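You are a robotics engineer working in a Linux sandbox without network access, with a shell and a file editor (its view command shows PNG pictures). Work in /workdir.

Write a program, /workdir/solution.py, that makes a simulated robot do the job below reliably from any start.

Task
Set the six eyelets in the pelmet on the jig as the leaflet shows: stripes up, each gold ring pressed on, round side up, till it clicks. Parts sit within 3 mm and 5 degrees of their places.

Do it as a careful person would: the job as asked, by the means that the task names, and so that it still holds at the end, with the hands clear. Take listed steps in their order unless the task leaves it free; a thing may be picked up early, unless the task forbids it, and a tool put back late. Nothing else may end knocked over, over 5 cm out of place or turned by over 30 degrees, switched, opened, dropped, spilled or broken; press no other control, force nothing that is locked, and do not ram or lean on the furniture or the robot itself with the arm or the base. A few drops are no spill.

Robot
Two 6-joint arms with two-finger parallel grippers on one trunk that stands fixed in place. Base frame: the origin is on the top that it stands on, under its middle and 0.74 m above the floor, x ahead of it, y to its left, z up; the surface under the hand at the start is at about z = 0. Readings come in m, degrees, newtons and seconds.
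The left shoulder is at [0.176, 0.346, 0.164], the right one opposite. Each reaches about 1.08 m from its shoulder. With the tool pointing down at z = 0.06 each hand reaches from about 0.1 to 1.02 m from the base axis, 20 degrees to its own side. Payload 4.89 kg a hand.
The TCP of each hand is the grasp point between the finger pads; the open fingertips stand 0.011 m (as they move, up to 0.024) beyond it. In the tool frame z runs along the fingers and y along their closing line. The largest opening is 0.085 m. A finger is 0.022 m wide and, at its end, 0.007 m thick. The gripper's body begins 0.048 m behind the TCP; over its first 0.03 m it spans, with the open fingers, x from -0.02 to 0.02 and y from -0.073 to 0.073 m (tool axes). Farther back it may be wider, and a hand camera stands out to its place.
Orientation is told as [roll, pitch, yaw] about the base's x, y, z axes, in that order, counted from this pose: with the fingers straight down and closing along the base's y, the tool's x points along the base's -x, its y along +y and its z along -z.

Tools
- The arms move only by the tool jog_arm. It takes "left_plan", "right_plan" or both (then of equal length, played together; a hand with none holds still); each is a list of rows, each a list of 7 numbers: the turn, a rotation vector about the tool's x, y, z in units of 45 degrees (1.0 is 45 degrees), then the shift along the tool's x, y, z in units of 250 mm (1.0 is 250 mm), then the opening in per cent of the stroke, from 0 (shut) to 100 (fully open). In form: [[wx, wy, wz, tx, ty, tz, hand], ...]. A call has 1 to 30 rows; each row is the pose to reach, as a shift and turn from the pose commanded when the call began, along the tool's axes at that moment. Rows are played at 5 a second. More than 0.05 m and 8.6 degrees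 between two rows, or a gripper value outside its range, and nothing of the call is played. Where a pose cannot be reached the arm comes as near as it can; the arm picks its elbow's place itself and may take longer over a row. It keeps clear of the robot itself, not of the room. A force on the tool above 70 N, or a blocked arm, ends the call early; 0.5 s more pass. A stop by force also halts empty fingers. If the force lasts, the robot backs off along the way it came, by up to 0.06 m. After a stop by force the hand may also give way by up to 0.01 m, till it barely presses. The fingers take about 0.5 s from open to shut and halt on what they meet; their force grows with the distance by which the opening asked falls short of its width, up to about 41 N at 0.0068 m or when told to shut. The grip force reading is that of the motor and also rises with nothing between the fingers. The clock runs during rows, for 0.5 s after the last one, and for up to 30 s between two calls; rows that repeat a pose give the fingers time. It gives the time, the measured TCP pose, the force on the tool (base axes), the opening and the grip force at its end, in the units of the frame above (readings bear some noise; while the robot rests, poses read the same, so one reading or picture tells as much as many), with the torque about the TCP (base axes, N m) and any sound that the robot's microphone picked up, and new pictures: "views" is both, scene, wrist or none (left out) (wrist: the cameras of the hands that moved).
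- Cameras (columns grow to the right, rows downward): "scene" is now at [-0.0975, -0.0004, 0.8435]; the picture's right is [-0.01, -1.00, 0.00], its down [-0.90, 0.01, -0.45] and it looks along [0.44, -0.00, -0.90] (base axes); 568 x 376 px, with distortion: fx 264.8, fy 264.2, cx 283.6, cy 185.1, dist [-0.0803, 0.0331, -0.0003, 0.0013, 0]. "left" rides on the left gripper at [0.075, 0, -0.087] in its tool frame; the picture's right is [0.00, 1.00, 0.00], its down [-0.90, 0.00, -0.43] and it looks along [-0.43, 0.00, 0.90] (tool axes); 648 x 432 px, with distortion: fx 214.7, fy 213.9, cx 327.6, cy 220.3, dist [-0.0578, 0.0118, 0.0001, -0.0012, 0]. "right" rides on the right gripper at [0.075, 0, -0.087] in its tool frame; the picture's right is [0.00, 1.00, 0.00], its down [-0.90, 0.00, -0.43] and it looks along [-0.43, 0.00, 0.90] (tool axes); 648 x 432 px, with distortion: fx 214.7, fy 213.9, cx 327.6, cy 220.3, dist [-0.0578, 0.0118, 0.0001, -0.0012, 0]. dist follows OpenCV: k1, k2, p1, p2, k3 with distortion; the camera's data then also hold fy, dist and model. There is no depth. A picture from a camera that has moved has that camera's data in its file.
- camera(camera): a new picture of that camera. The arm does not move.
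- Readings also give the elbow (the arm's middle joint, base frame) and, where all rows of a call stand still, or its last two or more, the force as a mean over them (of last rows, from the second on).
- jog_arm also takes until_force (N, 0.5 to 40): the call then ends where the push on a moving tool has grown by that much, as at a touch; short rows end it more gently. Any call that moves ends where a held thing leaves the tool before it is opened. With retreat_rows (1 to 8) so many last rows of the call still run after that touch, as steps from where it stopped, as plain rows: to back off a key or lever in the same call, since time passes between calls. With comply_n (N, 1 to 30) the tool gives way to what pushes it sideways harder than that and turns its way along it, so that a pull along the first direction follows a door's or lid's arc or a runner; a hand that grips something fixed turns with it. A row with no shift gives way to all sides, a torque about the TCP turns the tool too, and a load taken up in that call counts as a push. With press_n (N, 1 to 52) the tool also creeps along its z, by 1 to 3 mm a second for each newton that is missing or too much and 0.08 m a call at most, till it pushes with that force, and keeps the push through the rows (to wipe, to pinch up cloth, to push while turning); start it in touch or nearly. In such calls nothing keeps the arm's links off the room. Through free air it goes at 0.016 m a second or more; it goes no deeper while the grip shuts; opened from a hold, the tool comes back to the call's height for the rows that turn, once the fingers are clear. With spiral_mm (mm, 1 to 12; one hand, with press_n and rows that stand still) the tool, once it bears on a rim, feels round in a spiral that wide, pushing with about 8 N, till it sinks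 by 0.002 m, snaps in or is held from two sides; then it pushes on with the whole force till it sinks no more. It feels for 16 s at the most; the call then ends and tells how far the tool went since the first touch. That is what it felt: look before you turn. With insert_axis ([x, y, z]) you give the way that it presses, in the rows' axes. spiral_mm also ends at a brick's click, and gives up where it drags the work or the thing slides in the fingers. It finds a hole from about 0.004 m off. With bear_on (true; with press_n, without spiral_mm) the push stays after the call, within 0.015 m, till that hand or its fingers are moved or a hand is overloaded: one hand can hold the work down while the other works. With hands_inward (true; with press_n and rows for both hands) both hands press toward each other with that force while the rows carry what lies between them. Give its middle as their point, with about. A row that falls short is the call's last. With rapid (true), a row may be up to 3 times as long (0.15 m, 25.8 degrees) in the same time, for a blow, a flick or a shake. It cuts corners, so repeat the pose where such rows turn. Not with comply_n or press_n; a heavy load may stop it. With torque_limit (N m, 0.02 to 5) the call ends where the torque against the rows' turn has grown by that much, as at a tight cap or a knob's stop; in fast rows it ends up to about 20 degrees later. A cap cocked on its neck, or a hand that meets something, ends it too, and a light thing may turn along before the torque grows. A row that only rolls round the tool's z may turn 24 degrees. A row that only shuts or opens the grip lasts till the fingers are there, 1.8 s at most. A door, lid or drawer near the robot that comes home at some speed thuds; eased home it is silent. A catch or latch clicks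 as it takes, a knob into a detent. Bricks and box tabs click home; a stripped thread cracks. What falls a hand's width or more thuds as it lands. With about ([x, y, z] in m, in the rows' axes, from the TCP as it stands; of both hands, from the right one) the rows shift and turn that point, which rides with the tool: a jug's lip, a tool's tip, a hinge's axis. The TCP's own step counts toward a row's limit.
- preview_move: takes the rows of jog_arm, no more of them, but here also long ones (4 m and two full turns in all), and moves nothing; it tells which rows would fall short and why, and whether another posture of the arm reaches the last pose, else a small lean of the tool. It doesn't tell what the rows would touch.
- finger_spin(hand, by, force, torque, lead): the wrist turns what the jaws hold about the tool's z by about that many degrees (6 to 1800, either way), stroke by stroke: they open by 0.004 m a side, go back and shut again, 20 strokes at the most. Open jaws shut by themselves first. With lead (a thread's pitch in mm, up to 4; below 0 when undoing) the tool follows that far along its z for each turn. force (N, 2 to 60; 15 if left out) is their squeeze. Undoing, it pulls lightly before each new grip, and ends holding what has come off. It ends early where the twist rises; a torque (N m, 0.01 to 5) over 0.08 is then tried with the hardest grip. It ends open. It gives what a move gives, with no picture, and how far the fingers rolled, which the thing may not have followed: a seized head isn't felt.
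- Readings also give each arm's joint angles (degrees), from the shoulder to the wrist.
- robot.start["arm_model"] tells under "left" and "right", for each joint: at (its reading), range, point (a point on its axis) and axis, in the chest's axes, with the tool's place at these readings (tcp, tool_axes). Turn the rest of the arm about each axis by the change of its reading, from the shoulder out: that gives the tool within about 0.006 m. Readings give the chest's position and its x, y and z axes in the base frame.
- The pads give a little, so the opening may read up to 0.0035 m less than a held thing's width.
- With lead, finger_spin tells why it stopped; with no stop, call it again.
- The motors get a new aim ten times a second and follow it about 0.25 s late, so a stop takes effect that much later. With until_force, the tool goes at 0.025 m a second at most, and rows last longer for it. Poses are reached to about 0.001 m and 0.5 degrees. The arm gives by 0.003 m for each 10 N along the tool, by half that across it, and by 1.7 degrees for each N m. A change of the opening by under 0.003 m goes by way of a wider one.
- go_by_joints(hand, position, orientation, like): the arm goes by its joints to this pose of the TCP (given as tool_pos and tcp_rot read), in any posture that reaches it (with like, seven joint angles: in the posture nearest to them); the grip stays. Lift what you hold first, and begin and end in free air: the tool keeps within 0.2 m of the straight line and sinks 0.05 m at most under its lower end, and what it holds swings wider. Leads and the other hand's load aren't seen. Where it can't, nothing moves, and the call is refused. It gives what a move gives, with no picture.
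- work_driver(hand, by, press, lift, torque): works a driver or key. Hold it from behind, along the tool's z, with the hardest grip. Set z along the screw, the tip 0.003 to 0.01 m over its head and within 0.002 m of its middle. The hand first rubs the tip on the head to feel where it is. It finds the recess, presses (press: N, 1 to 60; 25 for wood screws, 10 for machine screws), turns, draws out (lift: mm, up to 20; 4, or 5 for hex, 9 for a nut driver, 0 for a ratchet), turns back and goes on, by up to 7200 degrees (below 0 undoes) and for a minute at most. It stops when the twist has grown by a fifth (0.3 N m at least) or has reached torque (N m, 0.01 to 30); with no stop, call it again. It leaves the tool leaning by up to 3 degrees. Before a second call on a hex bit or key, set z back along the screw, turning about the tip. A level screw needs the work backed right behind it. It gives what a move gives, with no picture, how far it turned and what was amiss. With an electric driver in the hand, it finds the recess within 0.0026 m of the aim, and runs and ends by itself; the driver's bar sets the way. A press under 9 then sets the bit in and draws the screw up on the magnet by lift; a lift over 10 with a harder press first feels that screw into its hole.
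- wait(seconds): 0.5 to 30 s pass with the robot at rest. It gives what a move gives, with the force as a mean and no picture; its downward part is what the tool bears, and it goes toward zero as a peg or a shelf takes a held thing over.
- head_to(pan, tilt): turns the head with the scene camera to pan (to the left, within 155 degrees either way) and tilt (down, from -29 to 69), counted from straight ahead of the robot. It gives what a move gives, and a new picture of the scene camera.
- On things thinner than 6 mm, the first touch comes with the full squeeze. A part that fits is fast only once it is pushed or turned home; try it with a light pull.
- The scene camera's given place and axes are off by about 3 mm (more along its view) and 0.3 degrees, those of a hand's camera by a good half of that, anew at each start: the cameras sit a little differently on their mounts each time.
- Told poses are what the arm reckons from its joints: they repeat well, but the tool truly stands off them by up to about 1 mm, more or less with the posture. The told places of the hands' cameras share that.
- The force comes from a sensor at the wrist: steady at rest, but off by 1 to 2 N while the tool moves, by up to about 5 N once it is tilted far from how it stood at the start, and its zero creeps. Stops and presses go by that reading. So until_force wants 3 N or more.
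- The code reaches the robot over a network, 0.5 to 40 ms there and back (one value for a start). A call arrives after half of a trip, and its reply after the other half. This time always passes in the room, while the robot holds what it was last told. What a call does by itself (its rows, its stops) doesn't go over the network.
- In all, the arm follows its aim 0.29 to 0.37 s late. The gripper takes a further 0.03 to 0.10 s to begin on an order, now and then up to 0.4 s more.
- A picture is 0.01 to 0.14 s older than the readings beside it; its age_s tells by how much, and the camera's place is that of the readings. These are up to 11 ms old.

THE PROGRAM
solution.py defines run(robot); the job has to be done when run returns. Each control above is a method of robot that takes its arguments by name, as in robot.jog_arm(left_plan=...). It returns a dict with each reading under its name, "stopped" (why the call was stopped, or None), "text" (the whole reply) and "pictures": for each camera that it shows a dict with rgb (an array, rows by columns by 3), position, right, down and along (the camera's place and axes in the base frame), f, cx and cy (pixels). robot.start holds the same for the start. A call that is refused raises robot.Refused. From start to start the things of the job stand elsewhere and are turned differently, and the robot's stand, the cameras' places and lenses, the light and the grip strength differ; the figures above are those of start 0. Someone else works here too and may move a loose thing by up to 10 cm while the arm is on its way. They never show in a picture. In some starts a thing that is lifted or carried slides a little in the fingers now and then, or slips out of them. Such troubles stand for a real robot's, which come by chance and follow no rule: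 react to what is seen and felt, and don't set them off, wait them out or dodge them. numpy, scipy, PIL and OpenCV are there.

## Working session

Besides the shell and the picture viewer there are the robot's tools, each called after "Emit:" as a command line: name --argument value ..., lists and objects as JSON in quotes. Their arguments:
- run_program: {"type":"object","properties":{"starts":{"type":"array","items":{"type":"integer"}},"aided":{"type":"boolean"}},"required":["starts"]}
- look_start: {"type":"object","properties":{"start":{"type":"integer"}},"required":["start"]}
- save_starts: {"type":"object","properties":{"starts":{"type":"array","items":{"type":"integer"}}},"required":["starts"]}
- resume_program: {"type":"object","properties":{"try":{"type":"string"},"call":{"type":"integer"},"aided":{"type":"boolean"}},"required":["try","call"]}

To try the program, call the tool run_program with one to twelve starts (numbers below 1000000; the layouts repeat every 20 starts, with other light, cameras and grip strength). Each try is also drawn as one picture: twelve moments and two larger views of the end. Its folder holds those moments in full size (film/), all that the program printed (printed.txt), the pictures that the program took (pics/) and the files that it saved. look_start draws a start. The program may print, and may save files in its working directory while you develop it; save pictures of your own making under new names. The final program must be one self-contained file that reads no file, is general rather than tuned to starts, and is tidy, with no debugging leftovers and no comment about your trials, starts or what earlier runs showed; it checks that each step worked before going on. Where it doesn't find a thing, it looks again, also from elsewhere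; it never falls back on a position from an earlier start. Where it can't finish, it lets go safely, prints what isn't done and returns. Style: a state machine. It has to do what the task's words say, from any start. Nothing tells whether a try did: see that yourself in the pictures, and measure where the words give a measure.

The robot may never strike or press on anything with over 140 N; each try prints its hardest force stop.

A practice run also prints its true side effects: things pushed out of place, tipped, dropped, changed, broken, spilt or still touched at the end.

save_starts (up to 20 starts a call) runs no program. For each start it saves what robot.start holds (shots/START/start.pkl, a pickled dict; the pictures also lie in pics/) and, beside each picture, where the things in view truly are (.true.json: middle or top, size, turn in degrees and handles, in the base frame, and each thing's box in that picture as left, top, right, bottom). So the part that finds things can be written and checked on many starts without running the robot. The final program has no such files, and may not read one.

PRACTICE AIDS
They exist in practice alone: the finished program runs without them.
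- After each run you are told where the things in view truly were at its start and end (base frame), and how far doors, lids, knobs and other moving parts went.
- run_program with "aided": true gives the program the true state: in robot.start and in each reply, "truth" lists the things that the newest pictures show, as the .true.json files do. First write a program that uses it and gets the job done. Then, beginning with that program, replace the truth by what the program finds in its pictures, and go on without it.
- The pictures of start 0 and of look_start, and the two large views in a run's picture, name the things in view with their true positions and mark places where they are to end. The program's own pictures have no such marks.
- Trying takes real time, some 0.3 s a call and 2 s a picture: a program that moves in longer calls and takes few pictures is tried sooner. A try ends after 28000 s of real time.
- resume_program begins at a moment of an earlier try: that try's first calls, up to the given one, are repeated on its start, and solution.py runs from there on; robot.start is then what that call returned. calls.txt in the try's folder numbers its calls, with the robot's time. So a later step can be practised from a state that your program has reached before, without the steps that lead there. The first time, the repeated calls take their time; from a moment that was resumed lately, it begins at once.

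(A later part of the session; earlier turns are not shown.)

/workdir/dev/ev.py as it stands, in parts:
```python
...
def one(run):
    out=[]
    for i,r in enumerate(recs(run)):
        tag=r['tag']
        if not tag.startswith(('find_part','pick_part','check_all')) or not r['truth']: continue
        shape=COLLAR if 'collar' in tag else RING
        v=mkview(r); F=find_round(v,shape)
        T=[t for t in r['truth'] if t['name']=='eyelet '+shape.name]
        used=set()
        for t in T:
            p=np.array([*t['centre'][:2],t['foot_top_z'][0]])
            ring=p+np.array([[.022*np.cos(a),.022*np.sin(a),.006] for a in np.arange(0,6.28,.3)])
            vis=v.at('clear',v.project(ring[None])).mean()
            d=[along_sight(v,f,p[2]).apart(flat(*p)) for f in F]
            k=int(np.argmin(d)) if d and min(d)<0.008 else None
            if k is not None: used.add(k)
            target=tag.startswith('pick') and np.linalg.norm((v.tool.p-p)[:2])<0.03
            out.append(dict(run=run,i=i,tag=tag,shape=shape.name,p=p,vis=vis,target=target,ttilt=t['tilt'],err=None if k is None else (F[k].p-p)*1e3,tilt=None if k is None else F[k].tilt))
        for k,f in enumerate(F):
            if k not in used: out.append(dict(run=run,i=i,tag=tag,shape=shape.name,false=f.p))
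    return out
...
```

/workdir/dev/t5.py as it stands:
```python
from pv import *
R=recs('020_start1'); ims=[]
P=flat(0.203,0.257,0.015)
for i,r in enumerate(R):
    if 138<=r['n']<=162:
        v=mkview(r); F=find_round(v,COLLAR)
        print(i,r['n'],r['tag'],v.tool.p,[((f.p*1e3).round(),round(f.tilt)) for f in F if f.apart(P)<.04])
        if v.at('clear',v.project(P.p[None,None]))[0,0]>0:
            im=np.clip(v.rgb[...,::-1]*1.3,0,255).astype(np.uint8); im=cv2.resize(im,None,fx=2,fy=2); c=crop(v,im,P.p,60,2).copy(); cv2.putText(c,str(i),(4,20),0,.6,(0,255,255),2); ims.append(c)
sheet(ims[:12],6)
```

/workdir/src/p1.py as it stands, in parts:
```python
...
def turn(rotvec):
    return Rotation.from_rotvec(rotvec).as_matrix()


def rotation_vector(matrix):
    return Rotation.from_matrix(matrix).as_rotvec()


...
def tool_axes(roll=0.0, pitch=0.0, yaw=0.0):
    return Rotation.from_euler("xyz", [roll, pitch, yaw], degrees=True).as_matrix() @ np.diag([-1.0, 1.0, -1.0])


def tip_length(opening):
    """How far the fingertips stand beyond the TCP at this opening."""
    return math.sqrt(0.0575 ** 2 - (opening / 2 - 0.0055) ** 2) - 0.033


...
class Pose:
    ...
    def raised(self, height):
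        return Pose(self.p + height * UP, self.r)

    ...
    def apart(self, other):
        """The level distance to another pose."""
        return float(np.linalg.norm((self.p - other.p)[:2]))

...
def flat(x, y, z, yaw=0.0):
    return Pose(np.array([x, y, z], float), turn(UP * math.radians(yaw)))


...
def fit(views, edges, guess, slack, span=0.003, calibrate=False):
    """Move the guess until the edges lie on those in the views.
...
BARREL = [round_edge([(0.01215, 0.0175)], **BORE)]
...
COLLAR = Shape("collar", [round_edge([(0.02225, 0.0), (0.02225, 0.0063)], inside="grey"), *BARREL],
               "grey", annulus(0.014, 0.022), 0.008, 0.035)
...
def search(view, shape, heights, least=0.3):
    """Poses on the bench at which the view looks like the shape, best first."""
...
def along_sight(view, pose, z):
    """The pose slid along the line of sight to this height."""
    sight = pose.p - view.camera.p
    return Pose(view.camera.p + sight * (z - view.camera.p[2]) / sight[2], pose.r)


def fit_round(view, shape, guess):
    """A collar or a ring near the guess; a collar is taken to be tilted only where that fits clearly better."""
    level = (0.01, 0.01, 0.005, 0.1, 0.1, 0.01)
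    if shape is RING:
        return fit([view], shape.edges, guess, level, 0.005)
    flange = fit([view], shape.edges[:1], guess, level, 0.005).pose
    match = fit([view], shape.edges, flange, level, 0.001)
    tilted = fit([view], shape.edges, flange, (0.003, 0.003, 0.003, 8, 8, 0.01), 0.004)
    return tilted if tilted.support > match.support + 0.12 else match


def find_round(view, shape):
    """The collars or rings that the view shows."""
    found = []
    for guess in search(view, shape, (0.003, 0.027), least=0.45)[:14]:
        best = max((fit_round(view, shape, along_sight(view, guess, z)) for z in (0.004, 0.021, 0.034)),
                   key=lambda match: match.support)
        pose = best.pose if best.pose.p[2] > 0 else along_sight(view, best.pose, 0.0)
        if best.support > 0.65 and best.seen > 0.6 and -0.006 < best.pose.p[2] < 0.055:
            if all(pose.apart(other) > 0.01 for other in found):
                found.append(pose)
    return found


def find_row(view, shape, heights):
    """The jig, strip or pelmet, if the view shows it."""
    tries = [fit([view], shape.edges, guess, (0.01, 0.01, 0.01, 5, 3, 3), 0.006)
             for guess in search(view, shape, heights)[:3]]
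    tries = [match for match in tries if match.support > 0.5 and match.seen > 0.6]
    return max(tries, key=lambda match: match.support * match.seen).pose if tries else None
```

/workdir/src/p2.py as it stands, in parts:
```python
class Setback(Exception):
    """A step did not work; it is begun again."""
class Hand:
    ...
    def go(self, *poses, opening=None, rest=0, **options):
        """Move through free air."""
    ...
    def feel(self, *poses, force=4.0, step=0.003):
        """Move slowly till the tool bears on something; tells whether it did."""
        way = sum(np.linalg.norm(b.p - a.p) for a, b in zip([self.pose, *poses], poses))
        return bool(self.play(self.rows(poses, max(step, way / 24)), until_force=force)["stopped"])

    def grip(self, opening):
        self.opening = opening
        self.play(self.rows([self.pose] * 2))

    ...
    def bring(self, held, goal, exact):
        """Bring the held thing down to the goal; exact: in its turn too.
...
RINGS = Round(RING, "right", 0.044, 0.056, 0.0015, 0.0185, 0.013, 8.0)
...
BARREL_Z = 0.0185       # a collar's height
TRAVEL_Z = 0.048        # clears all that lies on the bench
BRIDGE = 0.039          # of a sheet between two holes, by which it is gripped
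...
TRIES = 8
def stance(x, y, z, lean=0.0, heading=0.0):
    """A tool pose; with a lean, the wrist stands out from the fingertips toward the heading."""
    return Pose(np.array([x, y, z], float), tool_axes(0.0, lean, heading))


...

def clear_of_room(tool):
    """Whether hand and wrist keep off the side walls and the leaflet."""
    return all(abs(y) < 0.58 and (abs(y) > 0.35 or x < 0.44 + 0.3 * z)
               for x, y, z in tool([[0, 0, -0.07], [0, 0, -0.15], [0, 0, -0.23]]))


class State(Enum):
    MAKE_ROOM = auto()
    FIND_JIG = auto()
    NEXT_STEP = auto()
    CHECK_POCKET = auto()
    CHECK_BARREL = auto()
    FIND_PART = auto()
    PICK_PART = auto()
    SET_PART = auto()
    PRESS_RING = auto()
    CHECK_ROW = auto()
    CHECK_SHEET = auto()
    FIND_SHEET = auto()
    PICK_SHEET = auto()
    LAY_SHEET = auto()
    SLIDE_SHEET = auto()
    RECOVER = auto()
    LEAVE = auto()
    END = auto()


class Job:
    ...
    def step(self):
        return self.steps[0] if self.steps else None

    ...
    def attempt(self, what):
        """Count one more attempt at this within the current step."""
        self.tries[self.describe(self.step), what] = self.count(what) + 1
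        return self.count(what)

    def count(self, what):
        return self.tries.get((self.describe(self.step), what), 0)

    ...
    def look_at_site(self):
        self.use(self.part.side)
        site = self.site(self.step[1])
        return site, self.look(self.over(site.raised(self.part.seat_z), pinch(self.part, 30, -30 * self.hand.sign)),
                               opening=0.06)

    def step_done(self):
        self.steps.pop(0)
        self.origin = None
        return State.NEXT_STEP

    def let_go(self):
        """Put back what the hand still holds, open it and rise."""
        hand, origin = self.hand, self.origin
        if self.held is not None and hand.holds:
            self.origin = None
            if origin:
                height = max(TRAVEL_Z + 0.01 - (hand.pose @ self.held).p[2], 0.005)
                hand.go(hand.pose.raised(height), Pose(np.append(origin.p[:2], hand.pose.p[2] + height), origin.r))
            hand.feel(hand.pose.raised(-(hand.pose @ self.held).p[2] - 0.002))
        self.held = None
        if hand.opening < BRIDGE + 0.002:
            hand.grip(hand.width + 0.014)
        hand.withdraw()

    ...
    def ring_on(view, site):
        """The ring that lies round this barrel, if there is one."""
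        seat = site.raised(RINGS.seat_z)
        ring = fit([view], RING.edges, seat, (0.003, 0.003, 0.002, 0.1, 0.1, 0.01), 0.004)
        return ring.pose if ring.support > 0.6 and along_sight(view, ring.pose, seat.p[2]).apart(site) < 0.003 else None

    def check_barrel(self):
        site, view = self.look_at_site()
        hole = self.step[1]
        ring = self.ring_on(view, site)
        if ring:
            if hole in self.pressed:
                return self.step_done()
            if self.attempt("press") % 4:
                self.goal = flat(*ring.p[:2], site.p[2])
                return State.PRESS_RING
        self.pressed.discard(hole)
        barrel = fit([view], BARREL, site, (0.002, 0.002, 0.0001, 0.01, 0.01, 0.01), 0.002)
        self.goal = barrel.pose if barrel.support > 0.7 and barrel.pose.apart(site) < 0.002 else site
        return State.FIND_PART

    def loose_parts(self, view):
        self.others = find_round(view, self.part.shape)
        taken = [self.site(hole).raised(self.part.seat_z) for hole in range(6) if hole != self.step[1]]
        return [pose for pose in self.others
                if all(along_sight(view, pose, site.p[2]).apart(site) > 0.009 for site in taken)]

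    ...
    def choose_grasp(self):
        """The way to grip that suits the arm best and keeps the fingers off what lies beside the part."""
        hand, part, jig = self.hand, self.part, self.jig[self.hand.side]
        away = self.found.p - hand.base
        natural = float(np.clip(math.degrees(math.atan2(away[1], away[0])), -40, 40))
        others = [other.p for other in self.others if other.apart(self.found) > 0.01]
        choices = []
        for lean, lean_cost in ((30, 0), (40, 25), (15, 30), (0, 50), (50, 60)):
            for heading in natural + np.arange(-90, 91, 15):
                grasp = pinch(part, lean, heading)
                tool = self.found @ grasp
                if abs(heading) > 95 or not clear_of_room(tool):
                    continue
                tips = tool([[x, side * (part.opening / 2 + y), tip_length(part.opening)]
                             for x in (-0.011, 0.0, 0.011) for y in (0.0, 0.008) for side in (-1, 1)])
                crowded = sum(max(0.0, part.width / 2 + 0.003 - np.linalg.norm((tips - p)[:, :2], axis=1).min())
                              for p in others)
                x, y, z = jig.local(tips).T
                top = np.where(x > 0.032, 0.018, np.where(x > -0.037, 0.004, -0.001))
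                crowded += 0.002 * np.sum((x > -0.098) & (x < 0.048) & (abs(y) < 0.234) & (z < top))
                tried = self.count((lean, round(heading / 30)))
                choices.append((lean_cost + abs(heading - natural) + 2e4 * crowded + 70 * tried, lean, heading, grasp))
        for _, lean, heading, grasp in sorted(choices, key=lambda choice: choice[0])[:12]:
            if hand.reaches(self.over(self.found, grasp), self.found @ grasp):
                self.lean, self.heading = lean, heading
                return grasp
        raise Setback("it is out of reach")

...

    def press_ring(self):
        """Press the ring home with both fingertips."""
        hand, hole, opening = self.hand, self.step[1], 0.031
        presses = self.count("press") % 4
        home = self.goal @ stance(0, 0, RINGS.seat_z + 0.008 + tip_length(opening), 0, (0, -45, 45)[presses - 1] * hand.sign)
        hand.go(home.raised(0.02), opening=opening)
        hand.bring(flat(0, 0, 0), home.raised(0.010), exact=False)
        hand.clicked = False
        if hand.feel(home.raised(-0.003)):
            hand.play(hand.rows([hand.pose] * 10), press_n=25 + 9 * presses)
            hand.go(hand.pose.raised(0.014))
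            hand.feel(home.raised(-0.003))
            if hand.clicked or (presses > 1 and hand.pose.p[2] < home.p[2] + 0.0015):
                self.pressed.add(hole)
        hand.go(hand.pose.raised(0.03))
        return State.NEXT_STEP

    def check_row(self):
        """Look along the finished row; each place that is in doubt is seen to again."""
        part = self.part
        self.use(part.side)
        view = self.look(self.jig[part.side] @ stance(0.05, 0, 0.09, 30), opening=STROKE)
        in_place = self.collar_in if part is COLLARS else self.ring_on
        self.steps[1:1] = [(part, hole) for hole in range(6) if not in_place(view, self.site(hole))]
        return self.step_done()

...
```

View /workdir/v/a.png

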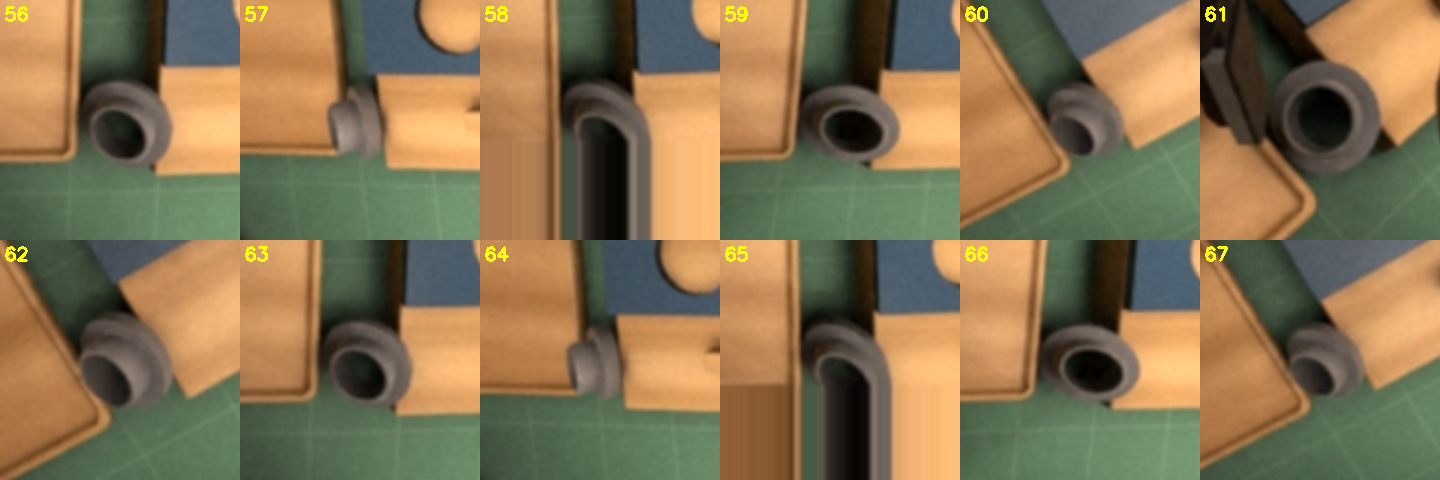

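```bash
cd /workdir/src && python - <<'E'
def edit(f):
    global s
    s=open(f).read()
def rep(a,b):
    global s
    assert s.count(a)==1,(a,s.count(a)); s=s.replace(a,b)
def between(a,b,new):
    global s
    i=s.index(a); j=s.index(b,i); s=s[:i]+new+s[j:]
edit('p1.py')
between('def fit_round','def find_row','''def fit_round(view, shape, guess):
    """A collar or a ring near the guess. It is taken to be tilted only where that fits clearly better."""
    def best(matches):
        return max(matches, key=lambda match: match.support)

    level, tilted = (0.01, 0.01, 0.005, 0.1, 0.1, 0.01), (0.01, 0.01, 0.006, 10, 10, 0.01)
    rims = [fit([view], shape.edges[:1] if shape is COLLAR else shape.edges, along_sight(view, guess, z), level, 0.005)
            for z in (0.004, 0.021, 0.034)]
    match = best(fit([view], shape.edges, rim.pose, level, 0.001) for rim in rims)
    if match.support > 0.88:
        return match
    seeds = [match.pose] + [along_sight(view, guess, z) @ flat(0, 0, shape.face_z, azimuth)
                            @ Pose(np.zeros(3), turn([tilt, 0, 0])) @ flat(0, 0, -shape.face_z)
                            for z, tilt in ((0.012, 0.6), (0.03, 0.25)) for azimuth in range(0, 360, 45)]
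    leaning = best(fit([view], shape.edges, seed, tilted, 0.004) for seed in seeds)
    leaning = fit([view], shape.edges, leaning.pose, tilted, 0.002)
    return leaning if leaning.support > max(match.support + 0.12, 0.75) else match


def find_round(view, shape):
    """The collars or rings that the view shows."""
    found = []
    for guess in search(view, shape, (0.003, 0.027), least=0.45)[:14]:
        match = fit_round(view, shape, guess)
        pose = match.pose if match.pose.p[2] > 0 else along_sight(view, match.pose, 0.0)
        if match.support > 0.65 and match.seen > 0.6 and -0.006 < match.pose.p[2] < 0.055:
            if all(pose.apart(other) > 0.01 for other in found):
                found.append(pose)
    return found


''')
open('p1.py','w').write(s)
edit('p2.py')
between('    def check_barrel(self):','    def loose_parts','''    def check_barrel(self):
        site, view = self.look_at_site()
        seen, heard = self.ring_on(view, site), self.step[1] in self.pressed
        if seen and heard:
            return self.step_done()
        barrel = fit([view], BARREL, site, (0.002, 0.002, 0.0001, 0.01, 0.01, 0.01), 0.002)
        self.goal = barrel.pose if barrel.support > 0.7 and barrel.pose.apart(site) < 0.002 else site
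        return State.PRESS_RING if seen or heard else State.FIND_PART

''')
rep('''        """The ring that lies round this barrel, if there is one."""''','''        """Whether a ring lies round this barrel."""''')
rep('''        return ring.pose if ring.support > 0.6 and along_sight(view, ring.pose, seat.p[2]).apart(site) < 0.003 else None''','''        return ring.support > 0.6 and along_sight(view, ring.pose, seat.p[2]).apart(site) < 0.003''')
between('    def press_ring(self):','    def check_row','''    def press_ring(self):
        """Press on the ring with both fingertips; how deep they get tells whether it is home."""
        hand, hole, opening = self.hand, self.step[1], 0.031
        presses = self.attempt("press")
        if presses > TRIES:
            return State.LEAVE
        heading = (0, -45, 45)[presses % 3] * hand.sign
        home = self.goal @ stance(0, 0, RINGS.seat_z + RING_HEIGHT + tip_length(opening), 0, heading)
        hand.go(home.raised(0.02), opening=opening)
        hand.bring(flat(0, 0, 0), home.raised(0.010), exact=False)
        hand.clicked = False
        touched = hand.feel(home.raised(-0.014), force=min(30.0, 10.0 + 5 * presses), step=0.002)
        hand.go(hand.pose.raised(0.006))
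        touched = touched and hand.feel(hand.pose.raised(-0.012), step=0.002)
        high = hand.pose.p[2] - home.p[2]
        hand.go(hand.pose.raised(0.025))
        if hand.clicked or (touched and abs(high) < 0.0013):
            self.pressed.add(hole)
            return self.step_done()
        if touched and 0 < high < 0.003:
            raise Setback("it does not click")
        self.pressed.discard(hole)
        return State.FIND_PART

''')
rep('''TRAVEL_Z = ''','''RING_HEIGHT = 0.008
TRAVEL_Z = ''')
between('def clear_of_room','class State','''def clear_of_room(tool):
    """Whether hand, camera and wrist keep off the side walls, the leaflet and all that lies on the bench."""
    body = tool([[x, y, -0.048] for x in (-0.02, 0.02) for y in (-0.073, 0.073)] + [[0.1, 0, -0.07]])
    return body[:, 2].min() > 0.03 and all(abs(y) < 0.58 and (abs(y) > 0.35 or x < 0.44 + 0.3 * z)
                                           for x, y, z in tool([[0, 0, -0.07], [0, 0, -0.15], [0, 0, -0.23]]))


''')
rep('''        for lean, lean_cost in ((30, 0), (40, 25), (15, 30), (0, 50), (50, 60)):''','''        for lean in (30, 40, 15, 0, 50):''')
rep('''                tried = self.count((lean, round(heading / 30)))
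                choices.append((lean_cost + abs(heading - natural) + 2e4 * crowded + 70 * tried, lean, heading, grasp))''',
'''                tried = self.count((lean, round(heading / 30)))
                awkward = abs(lean - 30) + np.degrees(np.linalg.norm(rotation_vector(easiest.T @ tool.r)))
                choices.append((awkward + 2e4 * crowded + 70 * tried, lean, heading, grasp))''')
rep('''        others = [other.p for other in self.others''','''        easiest = tool_axes(0.0, 30, natural)
        others = [other.p for other in self.others''')
rep('''        if hand.opening < BRIDGE + 0.002:
            hand.grip(hand.width + 0.014)''','''        if hand.holds:
            hand.grip(hand.width + 0.014)''')
open('p2.py','w').write(s)
E
cd ../dev; sed -i "s/if not tag.startswith(('find_part','pick_part','check_all'))/if not tag.startswith(('find_part','pick_part'))/; s/p=np.array(\[\*t\['centre'\]\[:2\],t\['foot_top_z'\]\[0\]\])/p=np.array(t['centre'])-[0,0,.009 if shape is COLLAR else .004]/" ev.py; python t5.py | cut -c1-150; time python ev.py 016 014
```

```text
56 138 find_part:collar6 [0.34 0.34 0.11] [(array([200., 251.,   9.]), 32)]
57 139 find_part:collar6 [ 0.33 -0.    0.14] []
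58 140 find_part:collar6 [0.46 0.4  0.16] []
59 141 find_part:collar6 [0.33 0.5  0.13] [(array([200., 249.,   9.]), 33)]
60 142 find_part:collar6 [0.3  0.2  0.12] []
61 144 pick_part:collar6 [0.2  0.27 0.08] [(array([203., 253.,  12.]), 31)]
62 147 check_pocket:collar6 [0.27 0.18 0.08] [(array([202., 254.,  11.]), 31)]
63 148 find_part:collar6 [0.34 0.34 0.11] [(array([199., 251.,   8.]), 32)]
64 149 find_part:collar6 [ 0.33 -0.    0.14] []
65 150 find_part:collar6 [0.46 0.4  0.16] []
66 151 find_part:collar6 [0.33 0.5  0.13] [(array([200., 248.,   8.]), 33)]
67 152 find_part:collar6 [0.3  0.2  0.12] [(array([201., 254.,  10.]), 29)]
68 153 find_part:collar6 [0.38 0.12 0.16] [(array([202., 254.,  11.]), 32)]
69 154 find_part:collar6 [ 0.38 -0.1   0.16] []
70 155 find_part:collar6 [ 0.3  -0.12  0.12] []
71 158 check_pocket:collar6 [0.27 0.18 0.08] [(array([202., 254.,  11.]), 31)]
72 159 find_part:collar6 [0.34 0.34 0.11] []
73 161 pick_part:collar6 [0.2  0.26 0.07] [(array([202., 253.,  12.]), 31)]
FALSE collar [('016_start14', 17, [269.0, 323.0, 6.0])]
collar target 108 missed 0 mean [ 0.3  -0.08 -0.25] sd [0.67 0.68 0.51] max [1.6  1.56 1.75] tilt>3.5: 0 max 0.3
   missed []
   worst [('014_start10', 38, [0.7, -0.2, -1.7], 0.0), ('014_start9', 12, [1.6, -0.4, 0.8], 0.0), ('016_start13', 27, [-0.1, -1.6, -0.0], 0.0)]
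collar loose 524 missed 2 mean [-0.31  0.3  -0.41] sd [1.03 0.93 1.22] max [5.   5.57 5.  ] tilt>3.5: 2 max 3.6
   missed [('016_start17', 23), ('014_start6', 23)]
collar seated 58 missed 41 mean [0.04 0.66 1.21] sd [0.69 1.63 1.33] max [1.33 3.82 3.4 ] tilt>3.5: 0 max 0.3
FALSE ring []
ring target 86 missed 0 mean [ 0.1   0.08 -0.11] sd [0.74 0.68 0.84] max [1.67 1.35 2.81] tilt>3.5: 11 max 13.0
   missed []
   worst [('016_start18', 75, [0.1, 0.3, 2.8], 11.8), ('016_start18', 70, [-0.0, -0.4, 2.3], 9.8), ('016_start18', 80, [0.3, -0.5, 1.9], 13.0)]
ring loose 444 missed 6 mean [0.28 0.2  0.18] sd [0.8  0.81 0.82] max [3.   2.79 3.81] tilt>3.5: 2 max 28.6
   missed [('016_start11', 73), ('016_start13', 69), ('016_start16', 58), ('016_start16', 63), ('016_start16', 73), ('014_start10', 71)]
ring seated 40 missed 1 mean [-0.84  3.16 -3.82] sd [1.18 2.96 0.8 ] max [4.65 7.74 6.11] tilt>3.5: 0 max 0.0
real	1m16.127s
user	2m27.220s
sys	0m2.291s
```

```bash
cd /workdir && wc -l src/*.py && cat src/build.sh && cat src/p1.py
```

```text
   20 src/f1.py
   56 src/harness.py
  384 src/p1.py
  653 src/p2.py
   15 src/x1.py
   14 src/x2.py
   27 src/x3.py
 1169 total
#!/bin/bash
cd /workdir/src
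if [ "$1" = final ]; then cat p1.py p2.py | grep -v "fit.last" > ../solution.py; else cat p1.py p2.py harness.py $2 > ../solution.py; fi
python -c "import ast;ast.parse(open('/workdir/solution.py').read())"
"""Sets the six eyelets of the pelmet on its jig.

As the leaflet shows: a grey collar into each pocket, the buckram strip over their barrels, the striped pelmet over
that, and a gold ring pressed on to each barrel till it clicks. Everything is found with the hand cameras.
Lengths are in metres and angles in degrees.
"""
import math
from dataclasses import dataclass
from enum import Enum, auto

import cv2
import numpy as np
from scipy import ndimage
from scipy.spatial.transform import Rotation

UP = np.array([0.0, 0.0, 1.0])
HOLE_Y = 0.07 * (np.arange(6) - 2.5)


def unit(v):
    return v / np.linalg.norm(v, axis=-1, keepdims=True)


def turn(rotvec):
    return Rotation.from_rotvec(rotvec).as_matrix()


def rotation_vector(matrix):
    return Rotation.from_matrix(matrix).as_rotvec()


def ramp(x, lo, hi):
    """0 at lo, 1 at hi, linear between them."""
    return np.clip((x - lo) / (hi - lo), 0.0, 1.0)


def tool_axes(roll=0.0, pitch=0.0, yaw=0.0):
    return Rotation.from_euler("xyz", [roll, pitch, yaw], degrees=True).as_matrix() @ np.diag([-1.0, 1.0, -1.0])


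def tip_length(opening):
    """How far the fingertips stand beyond the TCP at this opening."""
    return math.sqrt(0.0575 ** 2 - (opening / 2 - 0.0055) ** 2) - 0.033


@dataclass
class Pose:
    p: np.ndarray
    r: np.ndarray

    def __call__(self, local):
        return np.asarray(local) @ self.r.T + self.p

    def local(self, points):
        return (np.asarray(points) - self.p) @ self.r

    def __matmul__(self, other):
        return Pose(self(other.p), self.r @ other.r)

    def raised(self, height):
        return Pose(self.p + height * UP, self.r)

    def inverse(self):
        return Pose(-self.p @ self.r, self.r.T)

    def apart(self, other):
        """The level distance to another pose."""
        return float(np.linalg.norm((self.p - other.p)[:2]))

    @property
    def yaw(self):
        return math.degrees(math.atan2(-self.r[0, 1], self.r[1, 1]))

    @property
    def tilt(self):
        return math.degrees(math.acos(min(1.0, self.r[2, 2])))


def flat(x, y, z, yaw=0.0):
    return Pose(np.array([x, y, z], float), turn(UP * math.radians(yaw)))


class View:
    """A hand camera's picture: where it was taken, and what each pixel is made of."""

    def __init__(self, picture, tool, opening, mount):
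        self.rgb = cv2.GaussianBlur(np.asarray(picture["rgb"], np.float32), (0, 0), 0.6)
        axes = np.column_stack([picture["right"], picture["down"], picture["along"]])
        self.told = Pose(np.array(picture["position"], float), Rotation.from_matrix(axes).as_matrix())
        self.camera = self.told
        self.tool = tool
        self.focal = np.array([picture["f"], picture.get("fy", picture["f"])])
        self.middle = np.array([picture["cx"], picture["cy"]])
        self.dist = picture.get("dist", (0.0,) * 5)
        self.maps = self.materials()
        self.maps["clear"] = self.clear_of_hand(opening)
        self.camera = self.told @ mount

    def materials(self):
        red, green, blue = np.log(self.rgb + 4).transpose(2, 0, 1)
        r, b = red - green, green - blue
        mat = (r < -0.1) & (b > 0.12)
        if mat.sum() > 5000:
            r, b = r - np.median(r[mat]) - 0.22, b - np.median(b[mat]) + 0.26
        light = self.rgb.mean(2)
        glare = np.percentile(light, 97)
        neutral = ramp(b, -0.02, 0.04) * ramp(b, 0.32, 0.22) * ramp(r, -0.08, 0.0) * ramp(r, 0.42, 0.3)
        maps = {
            "blue": ramp(b, 0.05, -0.02),
            "wood": ramp(b, 0.16, 0.26) * ramp(b, 0.7, 0.55) * ramp(r, 0.0, 0.1) * ramp(r, 0.6, 0.45),
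            "gold": np.maximum(ramp(b - 0.7 * r, 0.24, 0.38), ramp(b - 1.3 * r, 0.08, 0.16)) * ramp(r, -0.06, 0.02),
            "red": ramp(r - b, 0.15, 0.4),
            "grey": neutral * ramp(light, 0.95 * glare, 0.8 * glare),
            "white": neutral * ramp(light, 0.45 * glare, 0.6 * glare),
            "light": light,
            "yellowness": np.clip(b - r, -0.1, 0.45) * ramp(r, -0.14, 0.0),
            "any": np.ones_like(light),
        }
        maps["cloth"] = np.clip(maps["red"] + maps["white"], 0, 1)
        return {name: m.astype(np.float32) for name, m in maps.items()}

    def clear_of_hand(self, opening):
        """1 where the hand does not hide the view."""
        half, tip = opening / 2 - 0.001, tip_length(opening)
        sections = [(0.0115, half, half + 0.009, tip), (0.0115, half, half + 0.010, tip - 0.030),
                    (0.0115, half, half + 0.028, tip - 0.040), (0.017, 0.008, 0.064, -0.075),
                    (0.020, -0.020, 0.020, -0.052), (0.030, -0.030, 0.030, -0.080)]
        clear = np.ones(self.rgb.shape[:2], np.float32)
        for first in (0, 1, 2, 4):
            for side in (-1, 1):
                corners = [(sx * x, side * y, z) for x, y0, y1, z in sections[first:first + 2]
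                           for sx in (-1, 1) for y in (y0, y1)]
                cv2.fillConvexPoly(clear, cv2.convexHull(self.project(self.tool(corners)).astype(np.int32)), 0)
        return clear

    def project(self, points):
        local = self.camera.local(points)
        xy = np.clip(local[..., :2] / np.maximum(local[..., 2:], 1e-3), -2.2, 2.2)
        x, y = xy[..., 0], xy[..., 1]
        k1, k2, p1, p2, k3 = self.dist
        r2 = x * x + y * y
        gain = 1 + r2 * (k1 + r2 * (k2 + r2 * k3))
        bent = np.stack([x * gain + 2 * p1 * x * y + p2 * (r2 + 2 * x * x),
                         y * gain + 2 * p2 * x * y + p1 * (r2 + 2 * y * y)], -1)
        return (bent * self.focal + self.middle).astype(np.float32)

    def at(self, name, pixels):
        image = self.rgb if name == "rgb" else self.maps[name]
        return cv2.remap(image, pixels, None, cv2.INTER_LINEAR)


@dataclass
class Edge:
    """Points on a part's outline, in the part's frame."""
    points: np.ndarray      # point, height on the wall, xyz
    normals: np.ndarray     # away from the material
    inside: str = None      # what the material looks like (None: unlike what lies beyond)
    outside: str = None     # what lies beyond it (None: unlike the material)
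    signal: str = "rgb"     # the picture in which the step is located


def round_edge(profile, centres=((0.0, 0.0),), hole=False, count=48, **looks):
    angle = np.linspace(0, 2 * np.pi, count, endpoint=False)
    out = np.stack([np.cos(angle), np.sin(angle), 0 * angle], 1)
    wall = np.stack([out * radius + UP * z for radius, z in profile], 1)
    points = np.concatenate([wall + [x, y, 0] for x, y in centres])
    return Edge(points, np.tile(-out if hole else out, (len(centres), 1)), **looks)


def straight_edge(start, end, count, **looks):
    """The material lies to the left of the way from start to end."""
    points = np.linspace(start, end, count + 2)[1:-1]
    normal = unit(np.cross(np.subtract(end, start), UP))
    return Edge(points[:, None], np.tile(normal, (count, 1)), **looks)


def trace(view, edge, pose, span):
    """Look across the edge, up to span, for the step in the picture.

    Gives the points in sight, the way across, how far off the step lies, how sure it is, and a pixel's size.
    """
    walls, normals = pose(edge.points), edge.normals @ pose.r.T
    sight = walls[:, 0] - view.camera.p
    across = unit(np.cross(sight, np.cross(pose.r[:, 2], normals)))
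    across *= np.sign(np.sum(across * normals, 1, keepdims=True))
    points = walls[np.arange(len(walls)), np.einsum("nkj,nj->nk", walls, across).argmax(1)]
    pixel = 1e-4 / np.maximum(np.linalg.norm(view.project(points + 1e-4 * across) - view.project(points), axis=1), 0.01)
    reach = int(np.clip(2 * span / np.median(pixel), 3, 40))
    steps = np.arange(-reach - 4, reach + 5) * 0.5
    pixels = view.project(points[:, None] + (steps * pixel[:, None])[..., None] * across[:, None])
    inside = view.at(edge.inside, pixels) if edge.inside else 1 - view.at(edge.outside, pixels)
    outside = view.at(edge.outside, pixels) if edge.outside else 1 - inside
    signal = view.at(edge.signal, pixels)
    fall = signal[:, 2:-6] - signal[:, 6:-2]
    step = np.linalg.norm(fall, axis=2) if edge.signal == "rgb" else np.maximum(fall, 0)
    gate = inside[:, :-8] * outside[:, 8:]
    rows = np.arange(len(points))
    best = np.clip((step * gate).argmax(1), 1, 2 * reach - 1)
    for _ in range(2):
        best = np.clip(best + np.argmax([step[rows, best + k] for k in (-1, 0, 1)], 0) - 1, 1, 2 * reach - 1)
    before, peak, after = (step[rows, best + k] for k in (-1, 0, 1))
    fine = np.clip(0.5 * (before - after) / np.minimum(before - 2 * peak + after, -1e-6), -0.5, 0.5)
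    offset = (best + fine - reach) * 0.5 * pixel
    sure = gate[rows, best] * (peak >= np.maximum(before, after)) * ramp(peak, 0, np.median(peak) / 2 + 1e-6)
    seen = view.at("clear", pixels)[:, reach:reach + 9].min(1) > 0.99
    return points[seen], across[seen], offset[seen], sure[seen], pixel[seen]


@dataclass
class Match:
    pose: Pose
    support: float      # share of the outline in sight that lies on steps in the pictures
    seen: float         # share of the outline that is in sight


def fit(views, edges, guess, slack, span=0.003, calibrate=False):
    """Move the guess until the edges lie on those in the views.

    slack: how far it may be off in x, y, z (m) and about these axes (degrees).
    With calibrate, the camera's place on its mount is found too.
    """
    stiffness = 1 / np.array([*slack[:3], *np.radians(slack[3:]), *[0.002] * 3, *[0.004] * 3]) ** 2
    state, pose = np.zeros(12), guess
    free = 12 if calibrate else 6
    for reach in (span, span, span / 2, span / 3, 0.0, 0.0):
        rows, misses, sures = [], [], []
        for view in views:
            for edge in edges:
                points, across, offset, sure, pixel = trace(view, edge, pose, reach)
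                cam = view.camera
                row = np.hstack([across, np.cross(points - pose.p, across),
                                 -across @ cam.r, -np.cross(points - cam.p, across) @ cam.r])
                rows.append(row[:, :free] / pixel[:, None])
                misses.append(offset / pixel)
                sures.append(sure)
        rows, misses, sures = np.concatenate(rows), np.concatenate(misses), np.concatenate(sures)
        change = np.zeros(free)
        for scale in (3.0, 1.5, 0.8, 0.5, 0.5):
            weight = sures / (1 + ((misses - rows @ change) / scale) ** 2)
            change = np.linalg.solve((rows.T * weight) @ rows + np.diag(stiffness[:free]),
                                     (rows.T * weight) @ misses - (stiffness * state)[:free])
        state[:free] += change
        pose = Pose(guess.p + state[:3], turn(state[3:6]) @ guess.r)
        if calibrate:
            for view in views:
                view.camera = view.told @ Pose(state[6:9], turn(state[9:]))
    good = (sures > 0.25) & (np.abs(misses - rows @ change) < 0.9)
    total = len(views) * sum(len(edge.points) for edge in edges)
    fit.last = rows, misses - rows @ change, sures
    return Match(pose, good.sum() / max(len(good), 1), len(good) / total)


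@dataclass
class Shape:
    """How a thing looks. Its frame lies in the middle of its underside; for a row of holes, on that row."""
    name: str
    edges: list
    material: str
    face: object        # (x, y, margin) -> whether that point lies on its top face, grown by the margin
    face_z: float
    radius: float
    yaws: tuple = (0.0,)


def annulus(inner, outer):
    return lambda x, y, margin: (np.hypot(x, y) < outer + margin) & (np.hypot(x, y) > inner - margin)


def holed_plate(near, far, half_length, hole):
    def face(x, y, margin):
        to_hole = np.hypot(x[..., None], y[..., None] - HOLE_Y).min(-1)
        return (x > near - margin) & (x < far + margin) & (abs(y) < half_length + margin) & (to_hole > hole - margin)
    return face


def border(corners, z, counts, **looks):
    return [straight_edge((*a, z), (*b, z), count, **looks) for a, b, count in zip(corners, corners[1:], counts)]


def scallops(z):
    angle = np.radians(np.linspace(-50, 50, 11))
    arc = np.stack([-0.063 - 0.025 * np.cos(angle), 0.035 * np.sin(angle), z + 0 * angle], 1)
    normals = unit(np.stack([-np.cos(angle) / 0.025, np.sin(angle) / 0.035, 0 * angle], 1))
    points = np.concatenate([arc + [0, y, 0] for y in HOLE_Y])
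    return Edge(points[:, None], np.tile(normals, (6, 1)), inside="cloth")


ROW = [(0.0, y) for y in HOLE_Y]
ANY_YAW = tuple(np.arange(-45.0, 46.0, 2.5))
POCKET_WALL = [(0.02285, 0.005), (0.0226, 0.0)]
POCKET = [round_edge(POCKET_WALL, hole=True, outside="wood")]
JIG = Shape("jig", [round_edge(POCKET_WALL, ROW, hole=True, count=36, outside="wood")],
            "blue", holed_plate(-0.035, 0.035, 0.23, 0.023), 0.005, 0.25, ANY_YAW)
BORE = dict(hole=True, inside="any", outside="any", signal="light")
BARREL = [round_edge([(0.01215, 0.0175)], **BORE)]
BARRELS = [round_edge([(0.01215, 0.0175)], ROW, count=36, **BORE)]
COLLAR = Shape("collar", [round_edge([(0.02225, 0.0), (0.02225, 0.0063)], inside="grey"), *BARREL],
               "grey", annulus(0.014, 0.022), 0.008, 0.035)
GOLD = dict(inside="gold", outside="any", signal="yellowness")
RING = Shape("ring", [round_edge([(0.0215, 0.0), (0.0218, 0.004), (0.0214, 0.007)], **GOLD),
                      round_edge([(0.0163, 0.0), (0.0155, 0.004), (0.0155, 0.007)], hole=True, **GOLD)],
             "gold", annulus(0.0155, 0.022), 0.005, 0.035)
STRIP = Shape("strip", [round_edge([(0.0157, 0.002), (0.0157, 0.001)], ROW, hole=True, count=30, inside="white"),
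                        *border([(0.03, -0.208), (0.03, 0.208), (-0.03, 0.208), (-0.03, -0.208), (0.03, -0.208)],
                                0.0015, (50, 15, 50, 15), inside="white")],
              "white", holed_plate(-0.03, 0.03, 0.208, 0.0155), 0.002, 0.23, ANY_YAW)
PELMET = Shape("pelmet", [round_edge([(0.0155, 0.003), (0.0155, 0.002)], ROW, hole=True, count=30, inside="cloth"),
                          *border([(-0.06, -0.21), (0.033, -0.21), (0.033, 0.21), (-0.06, 0.21)],
                                  0.0025, (15, 60, 15), inside="cloth"), scallops(0.0025)],
               "stripes", holed_plate(-0.08, 0.033, 0.21, 0.0155), 0.003, 0.245, ANY_YAW)

CELL = 0.003
BENCH = np.stack(np.meshgrid(np.arange(0.06, 0.66, CELL), np.arange(-0.72, 0.72, CELL), indexing="ij"), -1)


def search(view, shape, heights, least=0.3):
    """Poses on the bench at which the view looks like the shape, best first."""
    n = int(shape.radius / CELL)
    x, y = np.mgrid[-n:n + 1, -n:n + 1] * CELL
    layers = []
    for z in heights:
        pixels = view.project(np.dstack([BENCH, np.full(BENCH.shape[:2], z + shape.face_z)]))
        looks = view.at("red" if shape.material == "stripes" else shape.material, pixels)
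        if shape.material == "stripes":
            looks = cv2.morphologyEx(looks, cv2.MORPH_CLOSE, np.ones((4, 4), np.uint8))
        layers.append(looks * view.at("clear", pixels))
    scores, labels = [], []
    for yaw in shape.yaws:
        c, s = math.cos(math.radians(yaw)), math.sin(math.radians(yaw))
        on, fringe, around = (shape.face(c * x + s * y, c * y - s * x, margin) for margin in (-0.001, 0.002, 0.012))
        around &= ~fringe
        kernel = (on / on.sum() - around / around.sum()).astype(np.float32)
        for z, layer in zip(heights, layers):
            scores.append(cv2.filter2D(layer, -1, kernel, borderType=cv2.BORDER_CONSTANT))
            labels.append((z, yaw))
    best, which = np.max(scores, 0), np.argmax(scores, 0)
    peaks = np.argwhere((best == ndimage.maximum_filter(best, 11)) & (best > least))
    peaks = sorted(map(tuple, peaks), key=lambda cell: -best[cell])
    return [flat(*BENCH[cell], *labels[which[cell]]) for cell in peaks]


def along_sight(view, pose, z):
    """The pose slid along the line of sight to this height."""
    sight = pose.p - view.camera.p
    return Pose(view.camera.p + sight * (z - view.camera.p[2]) / sight[2], pose.r)


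def fit_round(view, shape, guess):
    """A collar or a ring near the guess. It is taken to be tilted only where that fits clearly better."""
    def best(matches):
        return max(matches, key=lambda match: match.support)

    level, tilted = (0.01, 0.01, 0.005, 0.1, 0.1, 0.01), (0.01, 0.01, 0.006, 10, 10, 0.01)
    rims = [fit([view], shape.edges[:1] if shape is COLLAR else shape.edges, along_sight(view, guess, z), level, 0.005)
            for z in (0.004, 0.021, 0.034)]
    match = best(fit([view], shape.edges, rim.pose, level, 0.001) for rim in rims)
    if match.support > 0.88:
        return match
    seeds = [match.pose] + [along_sight(view, guess, z) @ flat(0, 0, shape.face_z, azimuth)
                            @ Pose(np.zeros(3), turn([tilt, 0, 0])) @ flat(0, 0, -shape.face_z)
                            for z, tilt in ((0.012, 0.6), (0.03, 0.25)) for azimuth in range(0, 360, 45)]
    leaning = best(fit([view], shape.edges, seed, tilted, 0.004) for seed in seeds)
    leaning = fit([view], shape.edges, leaning.pose, tilted, 0.002)
    return leaning if leaning.support > max(match.support + 0.12, 0.75) else match


def find_round(view, shape):
    """The collars or rings that the view shows."""
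    found = []
    for guess in search(view, shape, (0.003, 0.027), least=0.45)[:14]:
        match = fit_round(view, shape, guess)
        pose = match.pose if match.pose.p[2] > 0 else along_sight(view, match.pose, 0.0)
        if match.support > 0.65 and match.seen > 0.6 and -0.006 < match.pose.p[2] < 0.055:
            if all(pose.apart(other) > 0.01 for other in found):
                found.append(pose)
    return found


def find_row(view, shape, heights):
    """The jig, strip or pelmet, if the view shows it."""
    tries = [fit([view], shape.edges, guess, (0.01, 0.01, 0.01, 5, 3, 3), 0.006)
             for guess in search(view, shape, heights)[:3]]
    tries = [match for match in tries if match.support > 0.5 and match.seen > 0.6]
    return max(tries, key=lambda match: match.support * match.seen).pose if tries else None
```

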